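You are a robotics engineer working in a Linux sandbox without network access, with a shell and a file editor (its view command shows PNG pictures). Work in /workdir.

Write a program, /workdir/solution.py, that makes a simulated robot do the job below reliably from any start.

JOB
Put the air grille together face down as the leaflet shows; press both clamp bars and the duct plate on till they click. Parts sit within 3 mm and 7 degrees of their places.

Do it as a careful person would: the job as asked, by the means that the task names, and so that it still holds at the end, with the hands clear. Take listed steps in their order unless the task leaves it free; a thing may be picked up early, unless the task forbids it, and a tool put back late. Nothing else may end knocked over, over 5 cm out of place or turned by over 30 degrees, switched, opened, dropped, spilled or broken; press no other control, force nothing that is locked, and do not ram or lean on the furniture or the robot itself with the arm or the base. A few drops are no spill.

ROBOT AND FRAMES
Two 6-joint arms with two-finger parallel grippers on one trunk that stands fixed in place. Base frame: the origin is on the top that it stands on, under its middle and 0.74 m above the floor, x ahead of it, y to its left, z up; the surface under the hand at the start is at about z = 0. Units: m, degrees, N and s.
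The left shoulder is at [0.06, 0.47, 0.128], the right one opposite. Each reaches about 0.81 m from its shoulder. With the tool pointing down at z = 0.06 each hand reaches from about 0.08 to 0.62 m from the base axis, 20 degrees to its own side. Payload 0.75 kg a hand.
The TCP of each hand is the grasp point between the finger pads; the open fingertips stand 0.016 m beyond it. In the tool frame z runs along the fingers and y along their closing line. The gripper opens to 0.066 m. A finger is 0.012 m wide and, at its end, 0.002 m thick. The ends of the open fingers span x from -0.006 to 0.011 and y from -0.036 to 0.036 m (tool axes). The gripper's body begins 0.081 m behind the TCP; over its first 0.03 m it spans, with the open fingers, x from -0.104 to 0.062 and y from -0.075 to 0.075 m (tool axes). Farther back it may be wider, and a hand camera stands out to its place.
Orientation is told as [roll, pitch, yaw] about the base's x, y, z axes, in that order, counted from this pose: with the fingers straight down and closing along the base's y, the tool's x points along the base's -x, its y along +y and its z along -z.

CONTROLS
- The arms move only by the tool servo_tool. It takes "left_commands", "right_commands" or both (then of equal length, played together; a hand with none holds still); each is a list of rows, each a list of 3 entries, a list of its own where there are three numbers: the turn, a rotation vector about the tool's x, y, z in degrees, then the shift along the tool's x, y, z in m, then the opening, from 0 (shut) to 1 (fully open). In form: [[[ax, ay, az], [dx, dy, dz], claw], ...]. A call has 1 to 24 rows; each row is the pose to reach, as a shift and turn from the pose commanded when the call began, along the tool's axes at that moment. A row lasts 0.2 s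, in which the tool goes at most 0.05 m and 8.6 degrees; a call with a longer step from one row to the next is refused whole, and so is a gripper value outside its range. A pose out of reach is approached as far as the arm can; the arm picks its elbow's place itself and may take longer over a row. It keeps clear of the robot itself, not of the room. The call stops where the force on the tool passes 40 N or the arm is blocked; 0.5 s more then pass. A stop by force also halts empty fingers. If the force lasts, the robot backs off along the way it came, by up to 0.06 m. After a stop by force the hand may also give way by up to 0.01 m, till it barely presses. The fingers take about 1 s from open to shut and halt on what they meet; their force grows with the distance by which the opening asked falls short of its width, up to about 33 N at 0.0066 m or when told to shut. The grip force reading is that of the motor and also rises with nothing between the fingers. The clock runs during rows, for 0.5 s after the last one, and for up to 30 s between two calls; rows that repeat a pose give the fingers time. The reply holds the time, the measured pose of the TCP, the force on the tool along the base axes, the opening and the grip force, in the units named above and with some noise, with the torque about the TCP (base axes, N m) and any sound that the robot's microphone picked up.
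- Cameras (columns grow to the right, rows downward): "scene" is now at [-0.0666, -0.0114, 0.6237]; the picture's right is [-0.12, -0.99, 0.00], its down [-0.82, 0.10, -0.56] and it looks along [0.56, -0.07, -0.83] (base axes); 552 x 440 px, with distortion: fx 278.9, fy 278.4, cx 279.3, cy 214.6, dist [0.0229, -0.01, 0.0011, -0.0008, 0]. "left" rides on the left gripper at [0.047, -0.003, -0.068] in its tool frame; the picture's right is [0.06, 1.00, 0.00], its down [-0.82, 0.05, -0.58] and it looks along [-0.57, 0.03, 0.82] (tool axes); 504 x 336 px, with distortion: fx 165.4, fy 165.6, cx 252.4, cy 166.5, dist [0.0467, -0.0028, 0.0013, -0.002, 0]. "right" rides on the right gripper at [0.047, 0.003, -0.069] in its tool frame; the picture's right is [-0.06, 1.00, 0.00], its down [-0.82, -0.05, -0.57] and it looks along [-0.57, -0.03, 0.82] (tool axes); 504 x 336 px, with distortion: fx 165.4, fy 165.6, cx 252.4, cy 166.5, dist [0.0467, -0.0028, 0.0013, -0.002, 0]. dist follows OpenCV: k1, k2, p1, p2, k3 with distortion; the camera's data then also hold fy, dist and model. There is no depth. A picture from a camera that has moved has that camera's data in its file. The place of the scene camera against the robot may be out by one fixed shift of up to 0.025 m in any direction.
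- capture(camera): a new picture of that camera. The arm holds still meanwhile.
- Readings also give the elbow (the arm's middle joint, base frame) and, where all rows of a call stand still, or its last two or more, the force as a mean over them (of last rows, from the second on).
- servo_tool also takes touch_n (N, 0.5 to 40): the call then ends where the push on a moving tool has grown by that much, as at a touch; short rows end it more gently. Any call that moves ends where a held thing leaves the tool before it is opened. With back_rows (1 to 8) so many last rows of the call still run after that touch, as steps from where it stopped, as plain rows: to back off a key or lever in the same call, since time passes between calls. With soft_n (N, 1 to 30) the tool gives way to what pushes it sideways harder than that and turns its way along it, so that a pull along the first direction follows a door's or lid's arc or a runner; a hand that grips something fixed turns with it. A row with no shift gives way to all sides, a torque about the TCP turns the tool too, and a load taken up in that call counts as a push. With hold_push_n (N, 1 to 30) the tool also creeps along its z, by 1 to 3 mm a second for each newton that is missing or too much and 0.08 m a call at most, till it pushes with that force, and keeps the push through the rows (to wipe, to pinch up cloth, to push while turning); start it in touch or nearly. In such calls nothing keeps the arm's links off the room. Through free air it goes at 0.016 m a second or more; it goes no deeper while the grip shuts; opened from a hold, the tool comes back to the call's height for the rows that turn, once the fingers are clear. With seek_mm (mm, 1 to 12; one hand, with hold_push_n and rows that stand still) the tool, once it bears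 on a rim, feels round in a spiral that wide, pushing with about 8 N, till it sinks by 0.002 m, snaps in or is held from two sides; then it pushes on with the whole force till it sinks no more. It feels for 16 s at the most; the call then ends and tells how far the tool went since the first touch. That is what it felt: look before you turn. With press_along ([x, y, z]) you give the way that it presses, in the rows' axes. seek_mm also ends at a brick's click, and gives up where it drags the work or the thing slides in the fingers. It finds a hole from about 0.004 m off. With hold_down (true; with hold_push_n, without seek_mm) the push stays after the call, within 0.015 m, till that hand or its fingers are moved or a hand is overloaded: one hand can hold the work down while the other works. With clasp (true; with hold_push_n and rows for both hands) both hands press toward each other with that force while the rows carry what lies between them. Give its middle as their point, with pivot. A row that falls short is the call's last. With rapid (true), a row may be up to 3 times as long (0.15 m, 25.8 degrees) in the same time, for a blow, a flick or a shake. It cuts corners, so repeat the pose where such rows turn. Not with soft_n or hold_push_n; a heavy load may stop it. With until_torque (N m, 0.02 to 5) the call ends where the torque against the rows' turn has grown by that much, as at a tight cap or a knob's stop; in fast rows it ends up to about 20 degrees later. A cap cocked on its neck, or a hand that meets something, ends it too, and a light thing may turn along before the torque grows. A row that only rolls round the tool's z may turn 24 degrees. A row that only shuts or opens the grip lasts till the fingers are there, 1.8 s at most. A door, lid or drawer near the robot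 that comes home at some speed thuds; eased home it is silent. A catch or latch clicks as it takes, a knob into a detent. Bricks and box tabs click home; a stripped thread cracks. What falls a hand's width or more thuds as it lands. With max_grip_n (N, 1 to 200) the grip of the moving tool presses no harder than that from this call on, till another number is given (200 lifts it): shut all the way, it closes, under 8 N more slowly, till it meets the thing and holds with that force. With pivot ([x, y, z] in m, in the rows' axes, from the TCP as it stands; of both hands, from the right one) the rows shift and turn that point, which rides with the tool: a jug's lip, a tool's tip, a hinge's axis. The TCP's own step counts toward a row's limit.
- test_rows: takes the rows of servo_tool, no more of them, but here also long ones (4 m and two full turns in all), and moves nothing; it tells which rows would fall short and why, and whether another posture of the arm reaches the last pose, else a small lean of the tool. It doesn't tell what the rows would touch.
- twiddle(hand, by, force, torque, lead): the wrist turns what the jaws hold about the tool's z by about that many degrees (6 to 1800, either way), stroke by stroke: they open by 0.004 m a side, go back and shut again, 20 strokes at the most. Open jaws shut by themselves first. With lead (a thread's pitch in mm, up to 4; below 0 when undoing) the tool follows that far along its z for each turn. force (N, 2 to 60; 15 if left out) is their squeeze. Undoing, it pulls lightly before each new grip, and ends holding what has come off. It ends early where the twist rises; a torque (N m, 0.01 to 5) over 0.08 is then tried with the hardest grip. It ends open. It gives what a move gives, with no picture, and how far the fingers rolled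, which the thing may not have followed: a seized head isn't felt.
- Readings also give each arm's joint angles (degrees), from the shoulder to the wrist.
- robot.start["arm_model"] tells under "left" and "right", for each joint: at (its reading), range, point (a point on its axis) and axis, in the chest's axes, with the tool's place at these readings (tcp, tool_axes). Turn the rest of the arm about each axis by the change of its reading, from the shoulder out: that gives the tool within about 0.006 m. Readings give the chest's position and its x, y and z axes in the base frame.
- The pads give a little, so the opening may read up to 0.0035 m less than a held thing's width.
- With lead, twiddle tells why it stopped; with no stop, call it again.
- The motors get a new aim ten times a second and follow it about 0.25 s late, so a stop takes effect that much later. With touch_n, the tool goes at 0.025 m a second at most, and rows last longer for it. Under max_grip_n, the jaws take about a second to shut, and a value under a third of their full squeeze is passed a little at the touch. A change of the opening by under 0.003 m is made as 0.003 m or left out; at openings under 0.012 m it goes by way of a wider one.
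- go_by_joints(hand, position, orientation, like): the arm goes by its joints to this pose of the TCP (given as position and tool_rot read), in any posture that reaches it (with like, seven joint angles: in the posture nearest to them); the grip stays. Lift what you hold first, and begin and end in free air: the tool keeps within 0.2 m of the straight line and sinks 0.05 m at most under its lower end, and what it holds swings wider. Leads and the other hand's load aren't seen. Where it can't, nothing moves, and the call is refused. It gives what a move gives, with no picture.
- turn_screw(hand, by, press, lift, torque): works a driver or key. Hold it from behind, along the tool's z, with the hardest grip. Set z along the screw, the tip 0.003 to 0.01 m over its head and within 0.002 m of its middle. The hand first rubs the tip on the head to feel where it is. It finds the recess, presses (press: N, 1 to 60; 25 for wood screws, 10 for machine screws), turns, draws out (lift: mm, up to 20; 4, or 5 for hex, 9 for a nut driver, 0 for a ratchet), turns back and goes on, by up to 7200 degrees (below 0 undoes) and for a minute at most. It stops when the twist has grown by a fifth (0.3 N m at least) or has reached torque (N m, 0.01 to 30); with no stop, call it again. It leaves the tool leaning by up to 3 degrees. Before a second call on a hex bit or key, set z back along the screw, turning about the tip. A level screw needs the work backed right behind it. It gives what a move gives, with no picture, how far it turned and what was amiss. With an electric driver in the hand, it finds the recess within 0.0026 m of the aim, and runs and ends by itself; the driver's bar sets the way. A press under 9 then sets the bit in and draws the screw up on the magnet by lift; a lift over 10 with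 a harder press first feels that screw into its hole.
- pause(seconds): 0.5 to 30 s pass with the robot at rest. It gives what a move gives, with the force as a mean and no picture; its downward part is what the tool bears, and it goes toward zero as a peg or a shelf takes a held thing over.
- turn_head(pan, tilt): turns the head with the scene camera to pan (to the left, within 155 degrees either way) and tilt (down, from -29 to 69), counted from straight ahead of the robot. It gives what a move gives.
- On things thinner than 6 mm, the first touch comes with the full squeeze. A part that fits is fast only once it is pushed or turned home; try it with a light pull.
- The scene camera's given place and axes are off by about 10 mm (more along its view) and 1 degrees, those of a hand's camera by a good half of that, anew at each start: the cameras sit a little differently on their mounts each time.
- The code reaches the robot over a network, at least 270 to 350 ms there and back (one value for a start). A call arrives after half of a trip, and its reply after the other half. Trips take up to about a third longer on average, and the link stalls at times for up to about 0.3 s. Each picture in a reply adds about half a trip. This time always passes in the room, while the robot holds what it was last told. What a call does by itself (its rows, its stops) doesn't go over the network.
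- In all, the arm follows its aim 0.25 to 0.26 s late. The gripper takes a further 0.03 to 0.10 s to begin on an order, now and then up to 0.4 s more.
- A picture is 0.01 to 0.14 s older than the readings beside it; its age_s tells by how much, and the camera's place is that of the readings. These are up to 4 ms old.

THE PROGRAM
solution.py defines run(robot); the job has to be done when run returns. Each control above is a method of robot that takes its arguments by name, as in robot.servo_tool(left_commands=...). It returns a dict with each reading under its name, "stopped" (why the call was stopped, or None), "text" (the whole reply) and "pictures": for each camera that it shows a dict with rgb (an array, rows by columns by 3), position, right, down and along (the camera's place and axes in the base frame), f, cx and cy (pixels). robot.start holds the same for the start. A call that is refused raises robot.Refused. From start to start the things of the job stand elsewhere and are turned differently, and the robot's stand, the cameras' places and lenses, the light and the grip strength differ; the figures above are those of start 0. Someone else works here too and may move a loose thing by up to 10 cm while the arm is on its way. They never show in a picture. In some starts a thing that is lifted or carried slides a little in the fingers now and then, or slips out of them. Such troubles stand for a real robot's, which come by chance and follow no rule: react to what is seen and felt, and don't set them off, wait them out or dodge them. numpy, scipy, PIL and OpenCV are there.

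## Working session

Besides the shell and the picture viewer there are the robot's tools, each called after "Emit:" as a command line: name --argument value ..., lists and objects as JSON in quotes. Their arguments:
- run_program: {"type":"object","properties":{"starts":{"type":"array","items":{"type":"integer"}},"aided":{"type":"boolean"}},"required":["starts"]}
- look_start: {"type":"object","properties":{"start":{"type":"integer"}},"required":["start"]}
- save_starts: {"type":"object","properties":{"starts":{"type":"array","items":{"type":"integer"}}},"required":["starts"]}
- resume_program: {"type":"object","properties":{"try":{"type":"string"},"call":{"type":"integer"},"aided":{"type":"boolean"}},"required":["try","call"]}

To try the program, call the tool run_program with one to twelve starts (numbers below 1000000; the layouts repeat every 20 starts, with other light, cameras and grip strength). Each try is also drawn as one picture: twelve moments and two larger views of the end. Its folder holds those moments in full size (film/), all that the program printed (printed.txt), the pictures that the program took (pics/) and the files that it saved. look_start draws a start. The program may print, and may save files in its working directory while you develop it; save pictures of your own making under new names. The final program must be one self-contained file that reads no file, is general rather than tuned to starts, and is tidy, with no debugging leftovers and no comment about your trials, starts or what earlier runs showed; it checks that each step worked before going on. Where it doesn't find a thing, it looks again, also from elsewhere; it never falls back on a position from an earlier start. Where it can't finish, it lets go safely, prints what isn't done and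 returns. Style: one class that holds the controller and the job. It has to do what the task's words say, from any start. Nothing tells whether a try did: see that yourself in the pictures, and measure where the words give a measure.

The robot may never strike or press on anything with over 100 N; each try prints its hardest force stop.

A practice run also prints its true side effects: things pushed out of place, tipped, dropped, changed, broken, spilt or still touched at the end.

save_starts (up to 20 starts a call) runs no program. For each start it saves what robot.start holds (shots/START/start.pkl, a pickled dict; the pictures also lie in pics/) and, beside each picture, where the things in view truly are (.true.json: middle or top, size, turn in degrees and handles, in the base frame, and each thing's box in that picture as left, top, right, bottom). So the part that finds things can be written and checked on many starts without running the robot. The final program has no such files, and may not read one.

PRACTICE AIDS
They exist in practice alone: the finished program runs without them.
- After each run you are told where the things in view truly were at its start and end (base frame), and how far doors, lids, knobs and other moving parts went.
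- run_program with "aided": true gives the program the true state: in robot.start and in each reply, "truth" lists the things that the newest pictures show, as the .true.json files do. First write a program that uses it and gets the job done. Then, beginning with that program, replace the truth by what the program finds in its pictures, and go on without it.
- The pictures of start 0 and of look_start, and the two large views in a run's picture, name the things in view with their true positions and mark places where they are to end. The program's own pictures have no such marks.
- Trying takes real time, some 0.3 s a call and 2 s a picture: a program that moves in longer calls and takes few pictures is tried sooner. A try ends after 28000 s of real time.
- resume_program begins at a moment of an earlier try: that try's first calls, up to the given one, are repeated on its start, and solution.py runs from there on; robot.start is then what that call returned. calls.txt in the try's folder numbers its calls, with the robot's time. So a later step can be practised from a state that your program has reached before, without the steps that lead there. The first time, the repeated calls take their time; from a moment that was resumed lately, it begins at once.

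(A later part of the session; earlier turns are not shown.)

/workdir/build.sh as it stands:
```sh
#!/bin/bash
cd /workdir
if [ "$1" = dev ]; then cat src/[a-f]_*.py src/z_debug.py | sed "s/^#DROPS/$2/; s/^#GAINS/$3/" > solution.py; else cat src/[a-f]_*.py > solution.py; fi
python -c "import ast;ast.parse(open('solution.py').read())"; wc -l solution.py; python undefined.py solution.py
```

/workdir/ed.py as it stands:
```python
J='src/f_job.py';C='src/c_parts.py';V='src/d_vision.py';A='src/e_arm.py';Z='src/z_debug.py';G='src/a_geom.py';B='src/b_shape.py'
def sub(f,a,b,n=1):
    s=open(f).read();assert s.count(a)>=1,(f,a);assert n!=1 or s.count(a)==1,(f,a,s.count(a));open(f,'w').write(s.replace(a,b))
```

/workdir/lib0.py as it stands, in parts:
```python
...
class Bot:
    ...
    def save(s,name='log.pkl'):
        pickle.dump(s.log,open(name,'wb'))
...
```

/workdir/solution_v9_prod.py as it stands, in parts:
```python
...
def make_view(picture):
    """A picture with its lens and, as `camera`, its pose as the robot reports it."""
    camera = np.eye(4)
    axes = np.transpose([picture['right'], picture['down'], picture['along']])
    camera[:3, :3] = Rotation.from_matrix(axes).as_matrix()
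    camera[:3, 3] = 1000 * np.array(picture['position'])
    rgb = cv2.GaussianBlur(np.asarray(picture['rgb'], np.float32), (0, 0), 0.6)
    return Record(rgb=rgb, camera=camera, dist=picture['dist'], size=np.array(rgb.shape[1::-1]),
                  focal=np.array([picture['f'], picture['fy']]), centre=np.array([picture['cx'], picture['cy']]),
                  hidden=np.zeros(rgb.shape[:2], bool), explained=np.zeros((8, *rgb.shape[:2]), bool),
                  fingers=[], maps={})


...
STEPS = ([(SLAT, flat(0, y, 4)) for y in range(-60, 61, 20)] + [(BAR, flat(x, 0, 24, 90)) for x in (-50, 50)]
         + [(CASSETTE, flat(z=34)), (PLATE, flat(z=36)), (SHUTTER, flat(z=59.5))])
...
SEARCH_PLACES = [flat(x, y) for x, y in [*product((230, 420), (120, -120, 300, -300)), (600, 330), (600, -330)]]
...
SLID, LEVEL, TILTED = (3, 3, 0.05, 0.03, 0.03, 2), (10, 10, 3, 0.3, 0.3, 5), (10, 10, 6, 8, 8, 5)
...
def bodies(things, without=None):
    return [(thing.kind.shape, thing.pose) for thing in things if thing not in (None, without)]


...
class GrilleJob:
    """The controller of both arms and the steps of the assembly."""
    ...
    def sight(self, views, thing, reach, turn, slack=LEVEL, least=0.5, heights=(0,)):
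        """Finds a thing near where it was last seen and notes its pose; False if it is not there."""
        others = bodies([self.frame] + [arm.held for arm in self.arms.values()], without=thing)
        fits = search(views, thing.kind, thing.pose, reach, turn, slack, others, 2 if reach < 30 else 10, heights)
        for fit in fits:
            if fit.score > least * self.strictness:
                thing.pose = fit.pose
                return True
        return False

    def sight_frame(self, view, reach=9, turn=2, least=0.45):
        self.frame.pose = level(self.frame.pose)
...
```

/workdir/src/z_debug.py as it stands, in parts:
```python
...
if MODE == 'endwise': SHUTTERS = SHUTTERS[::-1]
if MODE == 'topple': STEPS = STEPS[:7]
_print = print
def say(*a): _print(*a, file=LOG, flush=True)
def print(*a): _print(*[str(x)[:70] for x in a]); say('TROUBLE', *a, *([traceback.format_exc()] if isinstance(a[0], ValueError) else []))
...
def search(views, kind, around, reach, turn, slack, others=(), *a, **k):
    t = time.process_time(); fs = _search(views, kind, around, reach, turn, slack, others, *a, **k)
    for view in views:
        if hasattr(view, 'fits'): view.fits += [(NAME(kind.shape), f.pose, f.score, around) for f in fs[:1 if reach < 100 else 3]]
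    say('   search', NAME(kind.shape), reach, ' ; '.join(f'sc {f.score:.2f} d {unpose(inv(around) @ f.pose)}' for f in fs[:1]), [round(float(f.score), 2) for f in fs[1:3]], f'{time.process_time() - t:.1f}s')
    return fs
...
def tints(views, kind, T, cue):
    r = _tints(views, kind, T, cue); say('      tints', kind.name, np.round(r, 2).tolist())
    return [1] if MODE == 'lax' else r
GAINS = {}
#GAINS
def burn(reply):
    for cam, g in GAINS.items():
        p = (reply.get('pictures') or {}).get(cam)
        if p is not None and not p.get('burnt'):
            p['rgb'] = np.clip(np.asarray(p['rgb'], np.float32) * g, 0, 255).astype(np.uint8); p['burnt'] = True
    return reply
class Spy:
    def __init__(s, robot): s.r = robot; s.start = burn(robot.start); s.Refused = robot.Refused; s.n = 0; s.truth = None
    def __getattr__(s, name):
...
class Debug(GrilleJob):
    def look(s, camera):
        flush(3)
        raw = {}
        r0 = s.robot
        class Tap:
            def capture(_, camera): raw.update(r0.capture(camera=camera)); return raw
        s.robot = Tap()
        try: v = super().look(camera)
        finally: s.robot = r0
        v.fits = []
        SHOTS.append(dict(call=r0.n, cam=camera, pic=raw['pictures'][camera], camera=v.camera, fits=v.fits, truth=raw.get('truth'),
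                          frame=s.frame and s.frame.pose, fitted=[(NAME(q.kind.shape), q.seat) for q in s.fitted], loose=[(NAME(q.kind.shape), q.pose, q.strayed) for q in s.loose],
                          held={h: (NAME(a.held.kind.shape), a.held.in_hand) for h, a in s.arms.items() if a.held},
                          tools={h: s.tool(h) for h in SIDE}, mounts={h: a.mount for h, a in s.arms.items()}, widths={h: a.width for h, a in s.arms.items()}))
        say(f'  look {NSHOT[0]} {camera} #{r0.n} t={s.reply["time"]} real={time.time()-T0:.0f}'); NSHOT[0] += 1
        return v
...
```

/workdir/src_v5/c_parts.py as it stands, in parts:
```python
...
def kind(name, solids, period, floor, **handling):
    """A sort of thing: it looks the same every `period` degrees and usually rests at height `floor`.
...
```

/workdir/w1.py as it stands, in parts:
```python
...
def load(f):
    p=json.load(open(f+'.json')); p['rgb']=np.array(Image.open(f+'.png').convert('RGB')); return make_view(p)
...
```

```bash
cd /workdir && ./build.sh && cmp solution.py solution_v9_prod.py && echo same_as_v9 && grep -n -E "search (SLAT|FLAT_SLAT|RACK|OFFERED)|TROUBLE|HUNT|PLAN|CHECK|grip left 0|grip right 0|tints|offsets" runs/046_start427/dev.txt | cut -c1-170 | head -120
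```

```text
1513 solution.py
undefined []
no attr [] unused methods [] unused globals [] long []
same_as_v9
8:offsets right [ 0.  -0.  -0.3  0.2 -0.7 -2. ] True
14:offsets right [ 0.   0.4 -1.1  0.2 -0.6 -2. ] True
19:offsets left [-1.6 -0.5  0.6  0.7  2.6 -2.6] True
20:   search RACK 400 sc 0.72 d [-33.1 327.6   6.3  -1.   -1.7  90.3] [0.66, 0.64] 6.9s
22:   search RACK 55 sc 0.60 d [-2.7 14.1 -1.5 -0.5 -0.2  1. ] [0.58, 0.54] 1.4s
24:   search RACK 35 sc 0.60 d [ 1.1 -0.1 -0.4 -0.4  0.3  0.1] [0.57, 0.52] 1.4s
25:offsets left [-1.8 -0.1 -0.1  0.9  3.  -2.8] True
26:      tints clamp bar [0.5699999928474426]
27:      tints clamp bar [0.5699999928474426]
28:      tints clamp bar [0.5699999928474426]
29:      tints clamp bar [0.7400000095367432]
30:      tints clamp bar [0.550000011920929]
31:      tints clamp bar [0.550000011920929]
32:      tints clamp bar [0.5699999928474426]
33:      tints clamp bar [-0.07000000029802322]
34:      tints clamp bar [-0.029999999329447746]
35:      tints clamp bar [0.5799999833106995]
36:      tints clamp bar [0.550000011920929]
37:      tints clamp bar [0.6000000238418579]
42:   search SLAT 12 sc 0.73 d [-2.9  0.6  9.4 -0.1  0.2  0. ] [] 0.4s
43:PLAN left SLAT 0 lean 10 at [219.6 319.8  18.4   0.    0.   91.5] tidy True
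45:   search SLAT 6 sc 0.71 d [ 0.5  0.2 -1.  -0.2  0.  -0. ] [0.63] 0.4s
46:  grip left 0 -> 1.8 #29 33.0
48:TROUBLE stopped in row 5 (left hand): the held thing left the tool; the commanded pose is now the measured one
57:   search SLAT 120 sc 0.33 d [28.3 23.2 -3.7 -6.4 13.9 -0.9] [0.3, 0.26] 11.9s
58:      tints slat [-0.07000000029802322, -0.3799999952316284, -0.019999999552965164]
59:      tints slat [0.029999999329447746, -0.09000000357627869, -0.1599999964237213]
60:   search FLAT_SLAT 120 sc 0.63 d [  3.4 -13.   16.7  -1.8   0.2  -0.8] [0.57, 0.5] 11.3s
61:      tints slat [0.03999999910593033, 0.0, 0.019999999552965164]
62:      tints slat [0.03999999910593033, -0.07000000029802322, 0.019999999552965164]
63:      tints slat [0.03999999910593033, -0.10000000149011612, 0.009999999776482582]
64:      tints slat [0.03999999910593033, -0.10000000149011612, 0.009999999776482582]
65:      tints slat [0.03999999910593033, 0.0, 0.019999999552965164]
66:      tints slat [0.03999999910593033, 0.0, 0.019999999552965164]
67:>> HUNT True FLAT_SLAT [231.  324.4  17.9] yaw 90 tilt 2 truth [236. 322.  19.] yaw -91.0 tilt 90
69:   search SLAT 12 sc 0.74 d [-2.3  1.  10.8 -0.1  0.2 -0.3] [] 0.4s
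70:PLAN left SLAT 0 lean 10 at [247.1 321.1  19.8   0.    0.   91.2] tidy True
72:   search SLAT 6 sc 0.71 d [ 0.7 -0.  -0.2 -0.   0.   0.1] [] 0.2s
73:  grip left 0 -> 0.0 #49 26.1
75:TROUBLE the fingers missed the slat
81:   search FLAT_SLAT 20 sc 0.84 d [ 0.4  0.4  1.  -0.   0.   0.1] [] 0.2s
82:PLAN left FLAT_SLAT 0 lean 0 at [230.6 324.8  17.7  -1.6  -1.2  90.2] tidy False
84:   search FLAT_SLAT 6 sc 0.86 d [ 0.2  0.6  0.7  0.   0.1 -0.1] [] 0.3s
86:TROUBLE stopped in row 6 (left hand): the force on the tool passed its limit at 52 N (the readings are from after the stop); the commanded pose is now the measured one
95:   search SLAT 120 sc 0.55 d [ -9.3 -16.8   1.9 -11.   -0.5   0.6] [0.5, 0.46] 11.1s
96:      tints slat [-0.23999999463558197, -0.25, -0.17000000178813934]
97:      tints slat [-0.27000001072883606, -0.25, -0.17000000178813934]
98:      tints slat [-0.2800000011920929, -0.23999999463558197, -0.17000000178813934]
99:      tints slat [-0.07000000029802322, -0.029999999329447746, -0.07000000029802322]
100:      tints slat [-0.0, -0.029999999329447746, 0.009999999776482582]
101:      tints slat [-0.0, -0.0, -0.1599999964237213]
102:   search FLAT_SLAT 120 sc 0.83 d [-0.6 -1.  16.7 -1.8  0.3 -0.1] [0.67, 0.64] 10.4s
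103:      tints slat [0.019999999552965164, 0.0, 0.029999999329447746]
104:      tints slat [0.019999999552965164, 0.0, 0.029999999329447746]
105:      tints slat [0.019999999552965164, 0.0, 0.029999999329447746]
106:      tints slat [0.009999999776482582, 0.0, 0.029999999329447746]
107:      tints slat [0.009999999776482582, 0.0, 0.029999999329447746]
108:      tints slat [0.009999999776482582, -0.07000000029802322, 0.029999999329447746]
109:      tints slat [-0.0, -0.0, 0.029999999329447746]
110:      tints slat [-0.27000001072883606, -0.3199999928474426, -0.07000000029802322]
111:>> HUNT True FLAT_SLAT [231.  324.4  17.9] yaw 90 tilt 2 truth [236. 322.  19.] yaw -91.0 tilt 90
113:   search FLAT_SLAT 20 sc 0.91 d [0.1 0.5 0.8 0.  0.  0. ] [] 0.3s
114:PLAN left FLAT_SLAT 0 lean 0 at [230.4 324.5  17.5  -1.7  -1.2  90.1] tidy False
116:   search FLAT_SLAT 6 sc 0.78 d [0.4 0.3 0.8 0.  0.1 0. ] [] 0.2s
118:TROUBLE stopped in row 6 (left hand): the force on the tool passed its limit at 48 N (the readings are from after the stop); the commanded pose is now the measured on
127:   search SLAT 120 sc 0.54 d [-10.7 -16.6   1.6 -10.9   0.5   0.4] [0.48, 0.47] 10.5s
128:      tints slat [-0.25, -0.25, -0.17000000178813934]
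129:      tints slat [-0.2800000011920929, -0.23999999463558197, -0.17000000178813934]
130:      tints slat [-0.23999999463558197, -0.23000000417232513, -0.18000000715255737]
131:      tints slat [-0.20999999344348907, -0.25, -0.20000000298023224]
132:      tints slat [-0.10000000149011612, -0.029999999329447746, -0.03999999910593033]
133:      tints slat [-0.0, -0.019999999552965164, -0.019999999552965164]
134:      tints slat [-0.05000000074505806, -0.029999999329447746, -0.10000000149011612]
135:      tints slat [-0.17000000178813934, -0.07999999821186066, -0.17000000178813934]
136:   search FLAT_SLAT 120 sc 0.84 d [-0.7 -0.8 16.7 -2.7  0.4 -0.1] [0.64, 0.64] 10.7s
137:      tints slat [0.029999999329447746, 0.0, 0.019999999552965164]
138:      tints slat [0.029999999329447746, 0.0, 0.019999999552965164]
139:      tints slat [0.029999999329447746, 0.0, 0.019999999552965164]
140:      tints slat [0.019999999552965164, -0.07000000029802322, 0.019999999552965164]
141:      tints slat [-0.05999999865889549, -0.029999999329447746, 0.019999999552965164]
142:      tints slat [-0.23000000417232513, -0.3100000023841858, -0.019999999552965164]
143:>> HUNT True FLAT_SLAT [230.9 324.2  18. ] yaw 90 tilt 3 truth [236. 322.  19.] yaw -91.0 tilt 90
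145:   search FLAT_SLAT 20 sc 0.90 d [0.4 0.4 0.3 0.  0.  0. ] [] 0.3s
146:PLAN left FLAT_SLAT 0 lean 0 at [230.5 324.6  17.   -2.4  -1.8  90.1] tidy False
148:   search FLAT_SLAT 6 sc 0.70 d [0.3 0.1 1.2 0.  0.1 0. ] [] 0.3s
150:TROUBLE stopped in row 6 (left hand): the force on the tool passed its limit at 45 N (the readings are from after the stop); the commanded pose is now the measured on
159:   search SLAT 120 sc 0.59 d [-10.6   1.4   1.4  -8.2  -0.7  -0.5] [0.44, 0.43] 10.8s
160:      tints slat [-0.28999999165534973, -0.27000001072883606, -0.14000000059604645]
161:      tints slat [-0.009999999776482582, -0.019999999552965164, 0.019999999552965164]
162:      tints slat [-0.11999999731779099, -0.27000001072883606, -0.15000000596046448]
163:      tints slat [-0.009999999776482582, -0.019999999552965164, 0.029999999329447746]
164:      tints slat [-0.019999999552965164, -0.019999999552965164, -0.05000000074505806]
165:      tints slat [-0.15000000596046448, -0.23999999463558197, -0.14000000059604645]
166:      tints slat [-0.23999999463558197, -0.03999999910593033, 0.05999999865889549]
167:   search FLAT_SLAT 120 sc 0.83 d [ 2.8 16.1 16.8 -1.   0.3 -1.1] [0.71, 0.61] 10.7s
168:      tints slat [0.009999999776482582, 0.0, 0.05999999865889549]
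169:      tints slat [0.009999999776482582, 0.0, 0.05999999865889549]
170:      tints slat [0.009999999776482582, 0.0, 0.05999999865889549]
171:      tints slat [0.009999999776482582, -0.019999999552965164, 0.05999999865889549]
172:      tints slat [-0.10999999940395355, -0.029999999329447746, 0.05999999865889549]
173:      tints slat [-0.23999999463558197, -0.28999999165534973, -0.029999999329447746]
174:      tints slat [-0.3199999928474426, -0.2800000011920929, -0.10000000149011612]
175:>> HUNT True FLAT_SLAT [231.  324.2  18.1] yaw 90 tilt 1 truth [236. 322.  19.] yaw -91.0 tilt 90
177:   search FLAT_SLAT 20 sc 0.89 d [0.4 0.5 1.1 0.  0.1 0. ] [] 0.2s
178:PLAN left FLAT_SLAT 0 lean 0 at [230.4 324.5  17.9  -1.   -0.5  90.1] tidy False
180:   search FLAT_SLAT 6 sc 0.68 d [-0.   0.  -0.   0.   0.1  0. ] [] 0.3s
181:  grip left 0 -> 18.7 #120 33.1
185:   search OFFERED_SLAT 15 sc 0.47 d [ 3.   3.3 -0.2  2.   0.8 -5.3] [0.39, 0.31] 1.1s
186:PLAN right SLAT 0 lean 20 at [287.5   6.3 129.7   1.7 -64.7 162.1] tidy False
188:  grip right 0 -> 1.8 #133 33.1
213:   search SLAT 1 sc 0.87 d [ 0.  -0.2  0.  -0.2 -0.2 -0. ] [] 0.2s
214:   CHECK slat [ 0.  -0.2  0.  -0.2 -0.2 -0. ] truth [-0.4 -1.   0. ] yaw 0 tilt 180 True
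216:   search SLAT 12 sc 0.70 d [-1.7 -0.4 -0.1 -0.1  0.   0.1] [] 0.3s
217:PLAN left SLAT 1 lean 10 at [276.6 322.4   8.9   0.    0.   91.5] tidy True
219:   search SLAT 6 sc 0.72 d [-2.5  0.8  3.3 -0.   0.1 -0. ] [] 0.4s
220:  grip left 0 -> 1.8 #171 33.2
256:   search SLAT 1 sc 0.92 d [ 0.   0.2 -0.  -0.1  0.  -0.3] [] 0.2s
257:   CHECK slat [ 0.   0.2 -0.  -0.1  0.  -0.3] truth [ 0.3 -0.4  0. ] yaw -1 tilt 0 True
259:   search SLAT 12 sc 0.67 d [-4.9  0.2  0.  -0.   0.   0.1] [] 0.4s
260:PLAN left SLAT 2 lean 10 at [304.  320.    9.    0.    0.   91.5] tidy True
```

```bash
cd /workdir && grep -n -E "search (SLAT|FLAT_SLAT|RACK|OFFERED)|TROUBLE|HUNT|PLAN|CHECK|grip left 0|grip right 0|offsets" runs/046_start427/dev.txt | cut -c1-150 | sed -n '52,110p'; echo; grep -h "search SLAT 12 " runs/0{3[5-9],4[0-2]}_*/dev.txt | python -c "
import sys,re,numpy as np
A=[]
for l in sys.stdin:
    m=re.search(r'sc ([\d.]+) d \[(.*?)\]',l)
    if m: A.append([float(m.group(1))]+[float(x) for x in m.group(2).split()])
A=np.array(A);print(len(A));print('score',np.percentile(A[:,0],[0,1,5,25,50,95]));G=A[A[:,0]>.7];print('dz',np.percentile(G[:,3],[0,1,5,50,95,99,100]));print('dx',np.percentile(G[:,1],[0,1,5,50,95,99,100]))"
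```

```text
217:PLAN left SLAT 1 lean 10 at [276.6 322.4   8.9   0.    0.   91.5] tidy True
219:   search SLAT 6 sc 0.72 d [-2.5  0.8  3.3 -0.   0.1 -0. ] [] 0.4s
220:  grip left 0 -> 1.8 #171 33.2
256:   search SLAT 1 sc 0.92 d [ 0.   0.2 -0.  -0.1  0.  -0.3] [] 0.2s
257:   CHECK slat [ 0.   0.2 -0.  -0.1  0.  -0.3] truth [ 0.3 -0.4  0. ] yaw -1 tilt 0 True
259:   search SLAT 12 sc 0.67 d [-4.9  0.2  0.  -0.   0.   0.1] [] 0.4s
260:PLAN left SLAT 2 lean 10 at [304.  320.    9.    0.    0.   91.5] tidy True
262:   search SLAT 6 sc 0.68 d [ 2.1  0.4  5.7 -0.   0.1 -0. ] [] 0.3s
263:  grip left 0 -> 1.8 #211 33.2
291:   search SLAT 1 sc 0.89 d [-0.6  0.   0.1 -0.2 -0.3 -0. ] [] 0.2s
292:   CHECK slat [-0.6  0.   0.1 -0.2 -0.3 -0. ] truth [ 0.3 -1.2  0. ] yaw 0 tilt 0 True
294:   search SLAT 12 sc 0.67 d [-2.1  0.4 -0.3 -0.1  0.   0. ] [] 0.4s
295:PLAN left SLAT 3 lean 10 at [331.7 323.4   8.7   0.    0.   91.5] tidy True
297:   search SLAT 6 sc 0.65 d [-0.4 -0.2  6.2 -0.2  0.1 -0.1] [] 0.4s
298:  grip left 0 -> 1.8 #239 33.3
300:TROUBLE stopped in row 4 (left hand): the held thing left the tool; the commanded pose is now the measured one
309:   search SLAT 120 sc 0.54 d [ 38.    0.6  13.3 -16.2 -22.    1.8] [0.51, 0.5] 11.9s
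317:   search FLAT_SLAT 120 sc 0.30 d [24.1 -2.2 11.  27.8 -0.8 -0.9] [0.3, 0.28] 12.3s
320:>> HUNT True SLAT [337.4 337.7  22.2] yaw 96 tilt 27 truth [339. 330.  24.] yaw -91.0 tilt 4
322:   search SLAT 20 sc 0.69 d [-20.4   0.3  -0.2  -0.1   0.    0.5] [0.69] 0.2s
323:PLAN left SLAT 3 lean 10 at [341.6 322.6   5.6   4.6 -30.2  90.8] tidy False
325:   search SLAT 6 sc 0.65 d [ 0.4 -0.4 -0.6 -0.3  0.   0.3] [] 0.3s
326:  grip left 0 -> 1.8 #259 33.1
391:TROUBLE the slat catches on the rim
402:   search SLAT 120 sc 0.53 d [  9.8  -3.3   1.3 -10.7   0.4  -0.4] [0.45, 0.43] 11.8s
411:   search FLAT_SLAT 120 sc 0.41 d [ 10.   -5.3  26.8 -54.8   0.5  -0.3] [0.34, 0.32] 11.8s
414:>> HUNT True SLAT [192.1  84.4  11.1] yaw 82 tilt 11 truth [189.  83.  10.] yaw -100.0 tilt 0
416:   search SLAT 20 sc 0.60 d [-3.3 -0.2 -0.3 -0.2  0.   0.1] [0.56] 0.3s
417:PLAN left SLAT 3 lean 10 at [193.7  80.8   1.1  -9.2  -7.5  81.6] tidy False
419:   search SLAT 6 sc 0.58 d [ 0.4 -0.3 -0.6 -0.3  0.   0. ] [] 0.4s
420:  grip left 0 -> 1.8 #344 32.8
440:   search SLAT 1 sc 0.91 d [-0.  -0.1  0.1 -0.7  0.   0. ] [] 0.2s
441:   CHECK slat [-0.  -0.1  0.1 -0.7  0.   0. ] truth [ 0.2 -1.   0. ] yaw 0 tilt 0 True
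443:   search SLAT 12 sc 0.57 d [ 6.9 -1.  -0.7 -0.3  0.  -2.2] [0.5] 0.4s
444:PLAN left SLAT 4 lean 10 at [360.9 333.2   8.3   0.    0.   89.2] tidy True
446:   search SLAT 6 sc 0.61 d [ 1.   0.5 -1.5 -0.2 -0.  -0.1] [] 0.4s
447:  grip left 0 -> 1.8 #369 33.1
471:   search SLAT 1 sc 0.89 d [-0.8  0.2  0.1 -0.2 -0.3  0.2] [] 0.2s
472:   CHECK slat [-0.8  0.2  0.1 -0.2 -0.3  0.2] truth [0.8 0.4 0. ] yaw 0 tilt 0 True
474:   search SLAT 12 sc 0.58 d [ 8.8 -1.2 -0.7 -0.3  0.  -2.3] [0.55] 0.4s
475:PLAN left SLAT 5 lean 10 at [389.  335.8   8.3   0.    0.   89.2] tidy True
477:   search SLAT 6 sc 0.58 d [-2.8  0.4 -0.3 -0.2  0.  -0.1] [] 0.4s
478:  grip left 0 -> 1.8 #402 33.0
498:   search SLAT 1 sc 0.90 d [-0.   0.   0.1 -0.6  0.1  0. ] [] 0.2s
499:   CHECK slat [-0.   0.   0.1 -0.6  0.1  0. ] truth [1.6 0.8 0. ] yaw 0 tilt 0 True
504:   search SLAT 120 sc 0.51 d [ 12.2 -25.9   8.4 -17.6   0.4  -0.9] [0.47, 0.44] 12.7s
511:   search FLAT_SLAT 120 sc 0.50 d [44.9 23.3  4.3 -6.7  0.6 -1.1] [0.45, 0.42] 11.9s
519:>> HUNT True SLAT [253.2 337.2  17.9] yaw 89 tilt 18 truth [255. 334.  19.] yaw -92.0 tilt 0
521:   search SLAT 20 sc 0.46 d [23.9  0.5 -0.7  0.  -0.  -0.3] [0.38] 0.3s
522:PLAN left SLAT 6 lean 10 at [256.3 361.    7.5 -14.  -13.6  88.1] tidy False
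524:   search SLAT 6 sc 0.35 d [ 7.9 -0.5 -0.7 -0.2 -0.  -0.2] [0.31] 0.4s
526:TROUBLE the left arm fell short
535:   search SLAT 120 sc 0.51 d [ -6.2   1.4   8.1 -15.8   1.1   0.2] [0.5, 0.44] 11.4s
541:   search FLAT_SLAT 120 sc 0.44 d [-34.    0.5  25.9 -12.2   2.1  -0.3] [0.44, 0.39] 11.5s
550:>> HUNT True SLAT [253.  363.   17.7] yaw 89 tilt 16 truth [255. 334.  19.] yaw -92.0 tilt 0
552:   search SLAT 20 sc 0.44 d [ 7.4  2.4 -6.7  0.  -0.1  0.3] [0.41] 0.3s
553:PLAN left SLAT 6 lean 10 at [255.3 370.1   0.9 -13.4 -11.4  88.6] tidy False
555:   search SLAT 6 sc 0.33 d [ 2.5 -3.1 -1.2 -0.1 -0.  -0.5] [] 0.3s
557:TROUBLE the left arm fell short

232
score [0.37   0.5661 0.81   0.84   0.86   0.9   ]
dz [-3.5   -2.872 -2.3    0.4    2.46   3.072  3.2  ]
dx [-2.9   -2.516 -1.8    0.1    1.86   2.672  3.6  ]
```

```bash
cd /workdir && cat u3.py; sed -n 40,93p src/b_shape.py; ls runs/*/dev.txt | wc -l
```

```text
from dev import *
ims=[]
for r,ids in eval(sys.argv[1]):
    S=loadrun(r)
    for i in ids: ims.append(show(viewof(S[i]),[] if 'raw' in sys.argv else fitsof(S[i]),s=float(sys.argv[3]),gamma=.8,crop=eval(sys.argv[4]),text=f'{r} {i}'))
stack(ims,'v/a.png',int(sys.argv[2]))
        planes = ConvexHull(corners).equations
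        planes = planes[np.unique(planes.round(5) + 0.0, axis=0, return_index=True)[1]]
        faces.append(planes)
        on = (abs(corners @ planes[:, :3].T + planes[:, 3]) < 1e-4).astype(int)
        for i, j in np.argwhere(np.triu(on @ on.T == 2, 1)):
            count = max(1, int(norm(corners[j] - corners[i]) / spacing))
            span = (corners[j] - corners[i]) / count
            points += [corners[i] + (k + 0.5) * span for k in range(count)]
            spans += [span] * count
    # The few edges across a long thin part are all that tells where it ends, so they count for more.
    spans = np.array(spans)
    lengthwise = abs(spans[:, 0]) > abs(spans[:, 1:]).max(1)
    crosswise = abs(spans[:, 1]) > abs(spans[:, ::2]).max(1)
    emphasis = np.where(crosswise, np.clip(lengthwise.sum() / max(3 * crosswise.sum(), 1), 1, 16), 1)
    most = max(map(len, faces))
    middles = np.array([corners.mean(0) for corners, _ in solids])
    return Record(solids=solids, planes=np.array([np.resize(f, (most, 4)) for f in faces]),
                  points=np.array(points), spans=spans, emphasis=emphasis, middles=middles,
                  radii=np.array([norm(c - m, axis=1).max() for (c, _), m in zip(solids, middles)]),
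                  colours=np.array([PAINT[paint] for _, paint in solids], float))


def only(shape, keep):
    """The model with just some of its edge points."""
    return Record(**{**vars(shape), **{key: vars(shape)[key][keep] for key in ('points', 'spans', 'emphasis')}})


def buried(bodies, points):
    """How many of the points lie inside (model, pose) bodies."""
    return sum((np.einsum('ijk,lk->lij', shape.planes, np.c_[points, np.ones(len(points))] @ inv(T).T) < 0)
               .all(2).any(1).sum() for shape, T in bodies)


def cast(bodies, eye, rays):
    """Depth, colour and normal where unit rays from the eye first meet (model, pose) bodies."""
    depth = np.full(len(rays), np.inf)
    colour, normal = np.zeros((2, len(rays), 3))
    for shape, T in bodies:
        origin, local = apply(inv(T), eye), rays @ T[:3, :3]
        towards = shape.middles - origin
        ray, solid = np.nonzero((towards ** 2).sum(1) - (local @ towards.T) ** 2 < shape.radii ** 2)
        planes = shape.planes[solid]
        slope = np.einsum('ijk,ik->ij', planes[..., :3], local[ray]) + 1e-12
        reach = -(shape.planes[..., :3] @ origin + shape.planes[..., 3])[solid] / slope
        entries = np.where(slope < 0, reach, -np.inf)
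        entry = entries.max(1)
        hit = np.flatnonzero((entry > 0) & (entry < np.where(slope > 0, reach, np.inf).min(1))
                             & (entry < depth[ray]))
        hit = hit[np.argsort(-entry[hit])]
        depth[ray[hit]] = entry[hit]
        colour[ray[hit]] = shape.colours[solid[hit]]
        normal[ray[hit]] = planes[hit, entries[hit].argmax(1), :3] @ T[:3, :3].T
    return depth, colour, normal

158
```

```bash
cd /workdir && grep -B1 -E "search SLAT (12|6) " runs/046_start427/dev.txt | grep -o "look [0-9]*" | tr '\n' ' '; python u3.py "[('046_start427',[9,10,15,16])]" 4 4 "(205,35,300,200)"; cp v/a.png v/b1.png; python u3.py "[('046_start427',[9,10,15,16])]" 4 4 "(205,35,300,200)" raw; python - <<'E'
from PIL import Image
a,b=Image.open('/workdir/v/b1.png'),Image.open('/workdir/v/a.png')
im=Image.new('RGB',(a.width,a.height*2));im.paste(a,(0,0));im.paste(b,(0,a.height));im.save('/workdir/v/a.png')
E
```

```text
look 9 look 10 look 15 look 16 look 46 look 47 look 57 look 58 look 66 look 67 look 73 look 95 look 101 look 102 look 109 look 110 look 120 look 126 look 132 look 147 look 162 look 177 
```

View /workdir/v/a.png

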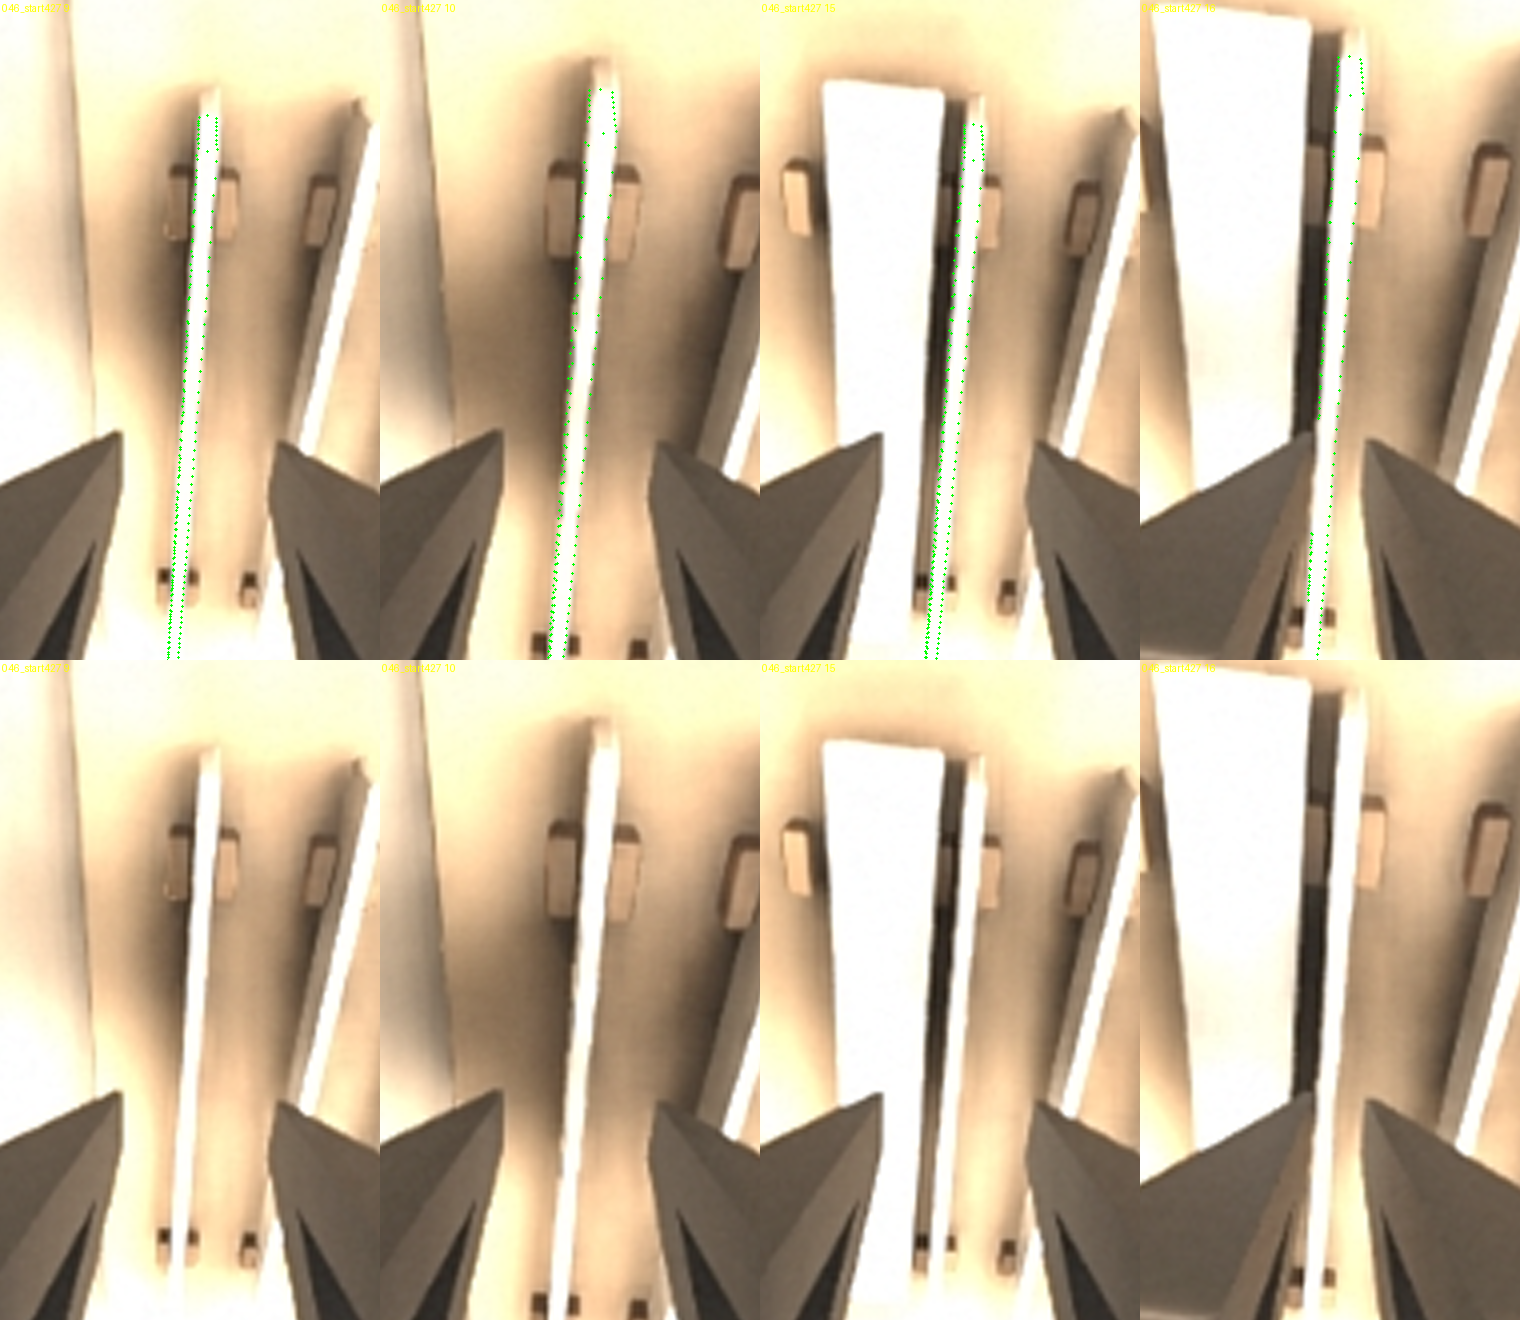

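```bash
cd /workdir && cat > gl.py <<'E'
import glob,os,numpy as np,cv2,collections
R=collections.defaultdict(list)
ds=glob.glob('runs/04[34]_start*')+glob.glob('runs/03[456]_start*')+glob.glob('runs/024_start51')+glob.glob('runs/019_start4')
for d in ds:
    for c in ('left','right'):
        for f in sorted(glob.glob(f'{d}/pics/*_{c}.png'))[:60:3]:
            a=cv2.imread(f)
            R[d[5:],c].append(((a[...,1]>250).mean(),(a.min(2)>245).mean()))
L=sorted(R,key=lambda k:-np.max(np.array(R[k])[:,0]))
for k in L[:8]: A=np.array(R[k]);print(k,'G',np.percentile(A[:,0],[0,50,100]).round(2),'all',np.percentile(A[:,1],[0,50,100]).round(2))
print(len(L),np.percentile([np.max(np.array(R[k])[:,0]) for k in L],[50,75,90,95]).round(3))
a=cv2.imread('runs/044_start427/pics/186_left.png')[...,::-1]
print([tuple(a[v,u]) for u,v in ((300,75),(296,90),(322,95),(345,80),(370,90),(130,110))])
E
python gl.py | sed 's/np.uint8//g'
```

```text
('044_start427', 'left') G [0.3  0.41 0.58] all [0.15 0.35 0.48]
('024_start51', 'right') G [0.02 0.05 0.22] all [0.   0.01 0.13]
('019_start4', 'right') G [0.   0.05 0.09] all [0.   0.01 0.02]
('034_start327', 'left') G [0.   0.   0.08] all [0.   0.   0.09]
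('034_start326', 'right') G [0.   0.   0.05] all [0.   0.   0.04]
('043_start412', 'left') G [0.   0.   0.03] all [0.   0.   0.01]
('043_start411', 'left') G [0.   0.   0.03] all [0.   0.   0.01]
('034_start327', 'right') G [0.   0.   0.03] all [0.   0.   0.03]
92 [0.    0.004 0.021 0.039]
[((255), (255), (199)), ((255), (248), (183)), ((255), (214), (157)), ((255), (255), (212)), ((255), (255), (253)), ((253), (217), (153))]
```

```bash
cd /workdir && python - <<'E'
from ed import *
sub(V, '''                  fingers=[], maps={})''', '''                  glare=np.mean(rgb[..., 1] > 250), fingers=[], maps={})''')
sub(J, '''        others = bodies([self.frame] + [arm.held for arm in self.arms.values()], without=thing)
        fits = search(views, thing.kind, thing.pose, reach, turn, slack, others, 2 if reach < 30 else 10, heights)
        for fit in fits:
            if fit.score > least * self.strictness:
''', '''        others = bodies([self.frame] + [arm.held for arm in self.arms.values()], without=thing)
        # A burnt-out picture shows fewer edges, and not the ends of a long part, from which its height is told.
        glare = views[0].glare if views[0].glare > 0.1 else 0
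        if glare and thing.kind.slim and slack is LEVEL:
            slack = SLID
        fits = search(views, thing.kind, thing.pose, reach, turn, slack, others, 2 if reach < 30 else 10, heights)
        for fit in fits:
            if fit.score > least * self.strictness * (1 - glare / 2):
''')
sub(Z, '''s.start = burn(robot.start);''', '''choose_gain(robot.start); s.start = burn(robot.start);''')
sub(Z, '''def burn(reply):''', '''def choose_gain(start):
    if MODE != 'glare': return
    k = int(abs(start['left_position'][0]) * 1e4) % 5
    cam, target = (('left', 215), ('left', 245), ('left', 275), ('right', 250), ('left', 305))[k]
    if np.median(np.asarray(start['pictures']['left']['rgb'])[:130, 100:400, 1]) < 240:
        GAINS[cam] = target / np.median(np.asarray(start['pictures'][cam]['rgb'])[:130, 100:400, 1])
    say('GAINS', GAINS, target)
def burn(reply):''')
sub(Z, "np.round(r, 2).tolist())", "[round(float(x), 2) for x in r])")
sub(Z, "real={time.time()-T0:.0f}')", "real={time.time()-T0:.0f} glare={v.glare:.2f}')")
sub(Z, "if MODE == 'topple': STEPS", '''if MODE == 'glare': GrilleJob.persist = (lambda f: lambda s, step, attempts: f(s, step, min(attempts, 2)))(GrilleJob.persist); SEARCH_PLACES = []
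if MODE == 'topple': STEPS''')
E
./build.sh dev "MODE = 'glare'"
python - <<'E'
import glob,pickle
for d in sorted(glob.glob('/workdir/shots/10??')):
    s=pickle.load(open(d+'/start.pkl','rb'));print(d[-4:],int(abs(s['left_position'][0])*1e4)%5,end='; ')
E
```

```text
1709 solution.py
undefined []
no attr [] unused methods [] unused globals [] long []
1002 3; 1004 1; 1006 4; 1007 1; 1009 1; 1011 1; 1022 1; 1024 4; 1027 1; 1029 4; 1031 4; 1044 1; 1047 2; 1051 1; 1064 0; 1067 3; 1071 4; 1084 4; 1087 0; 1091 2; 
```

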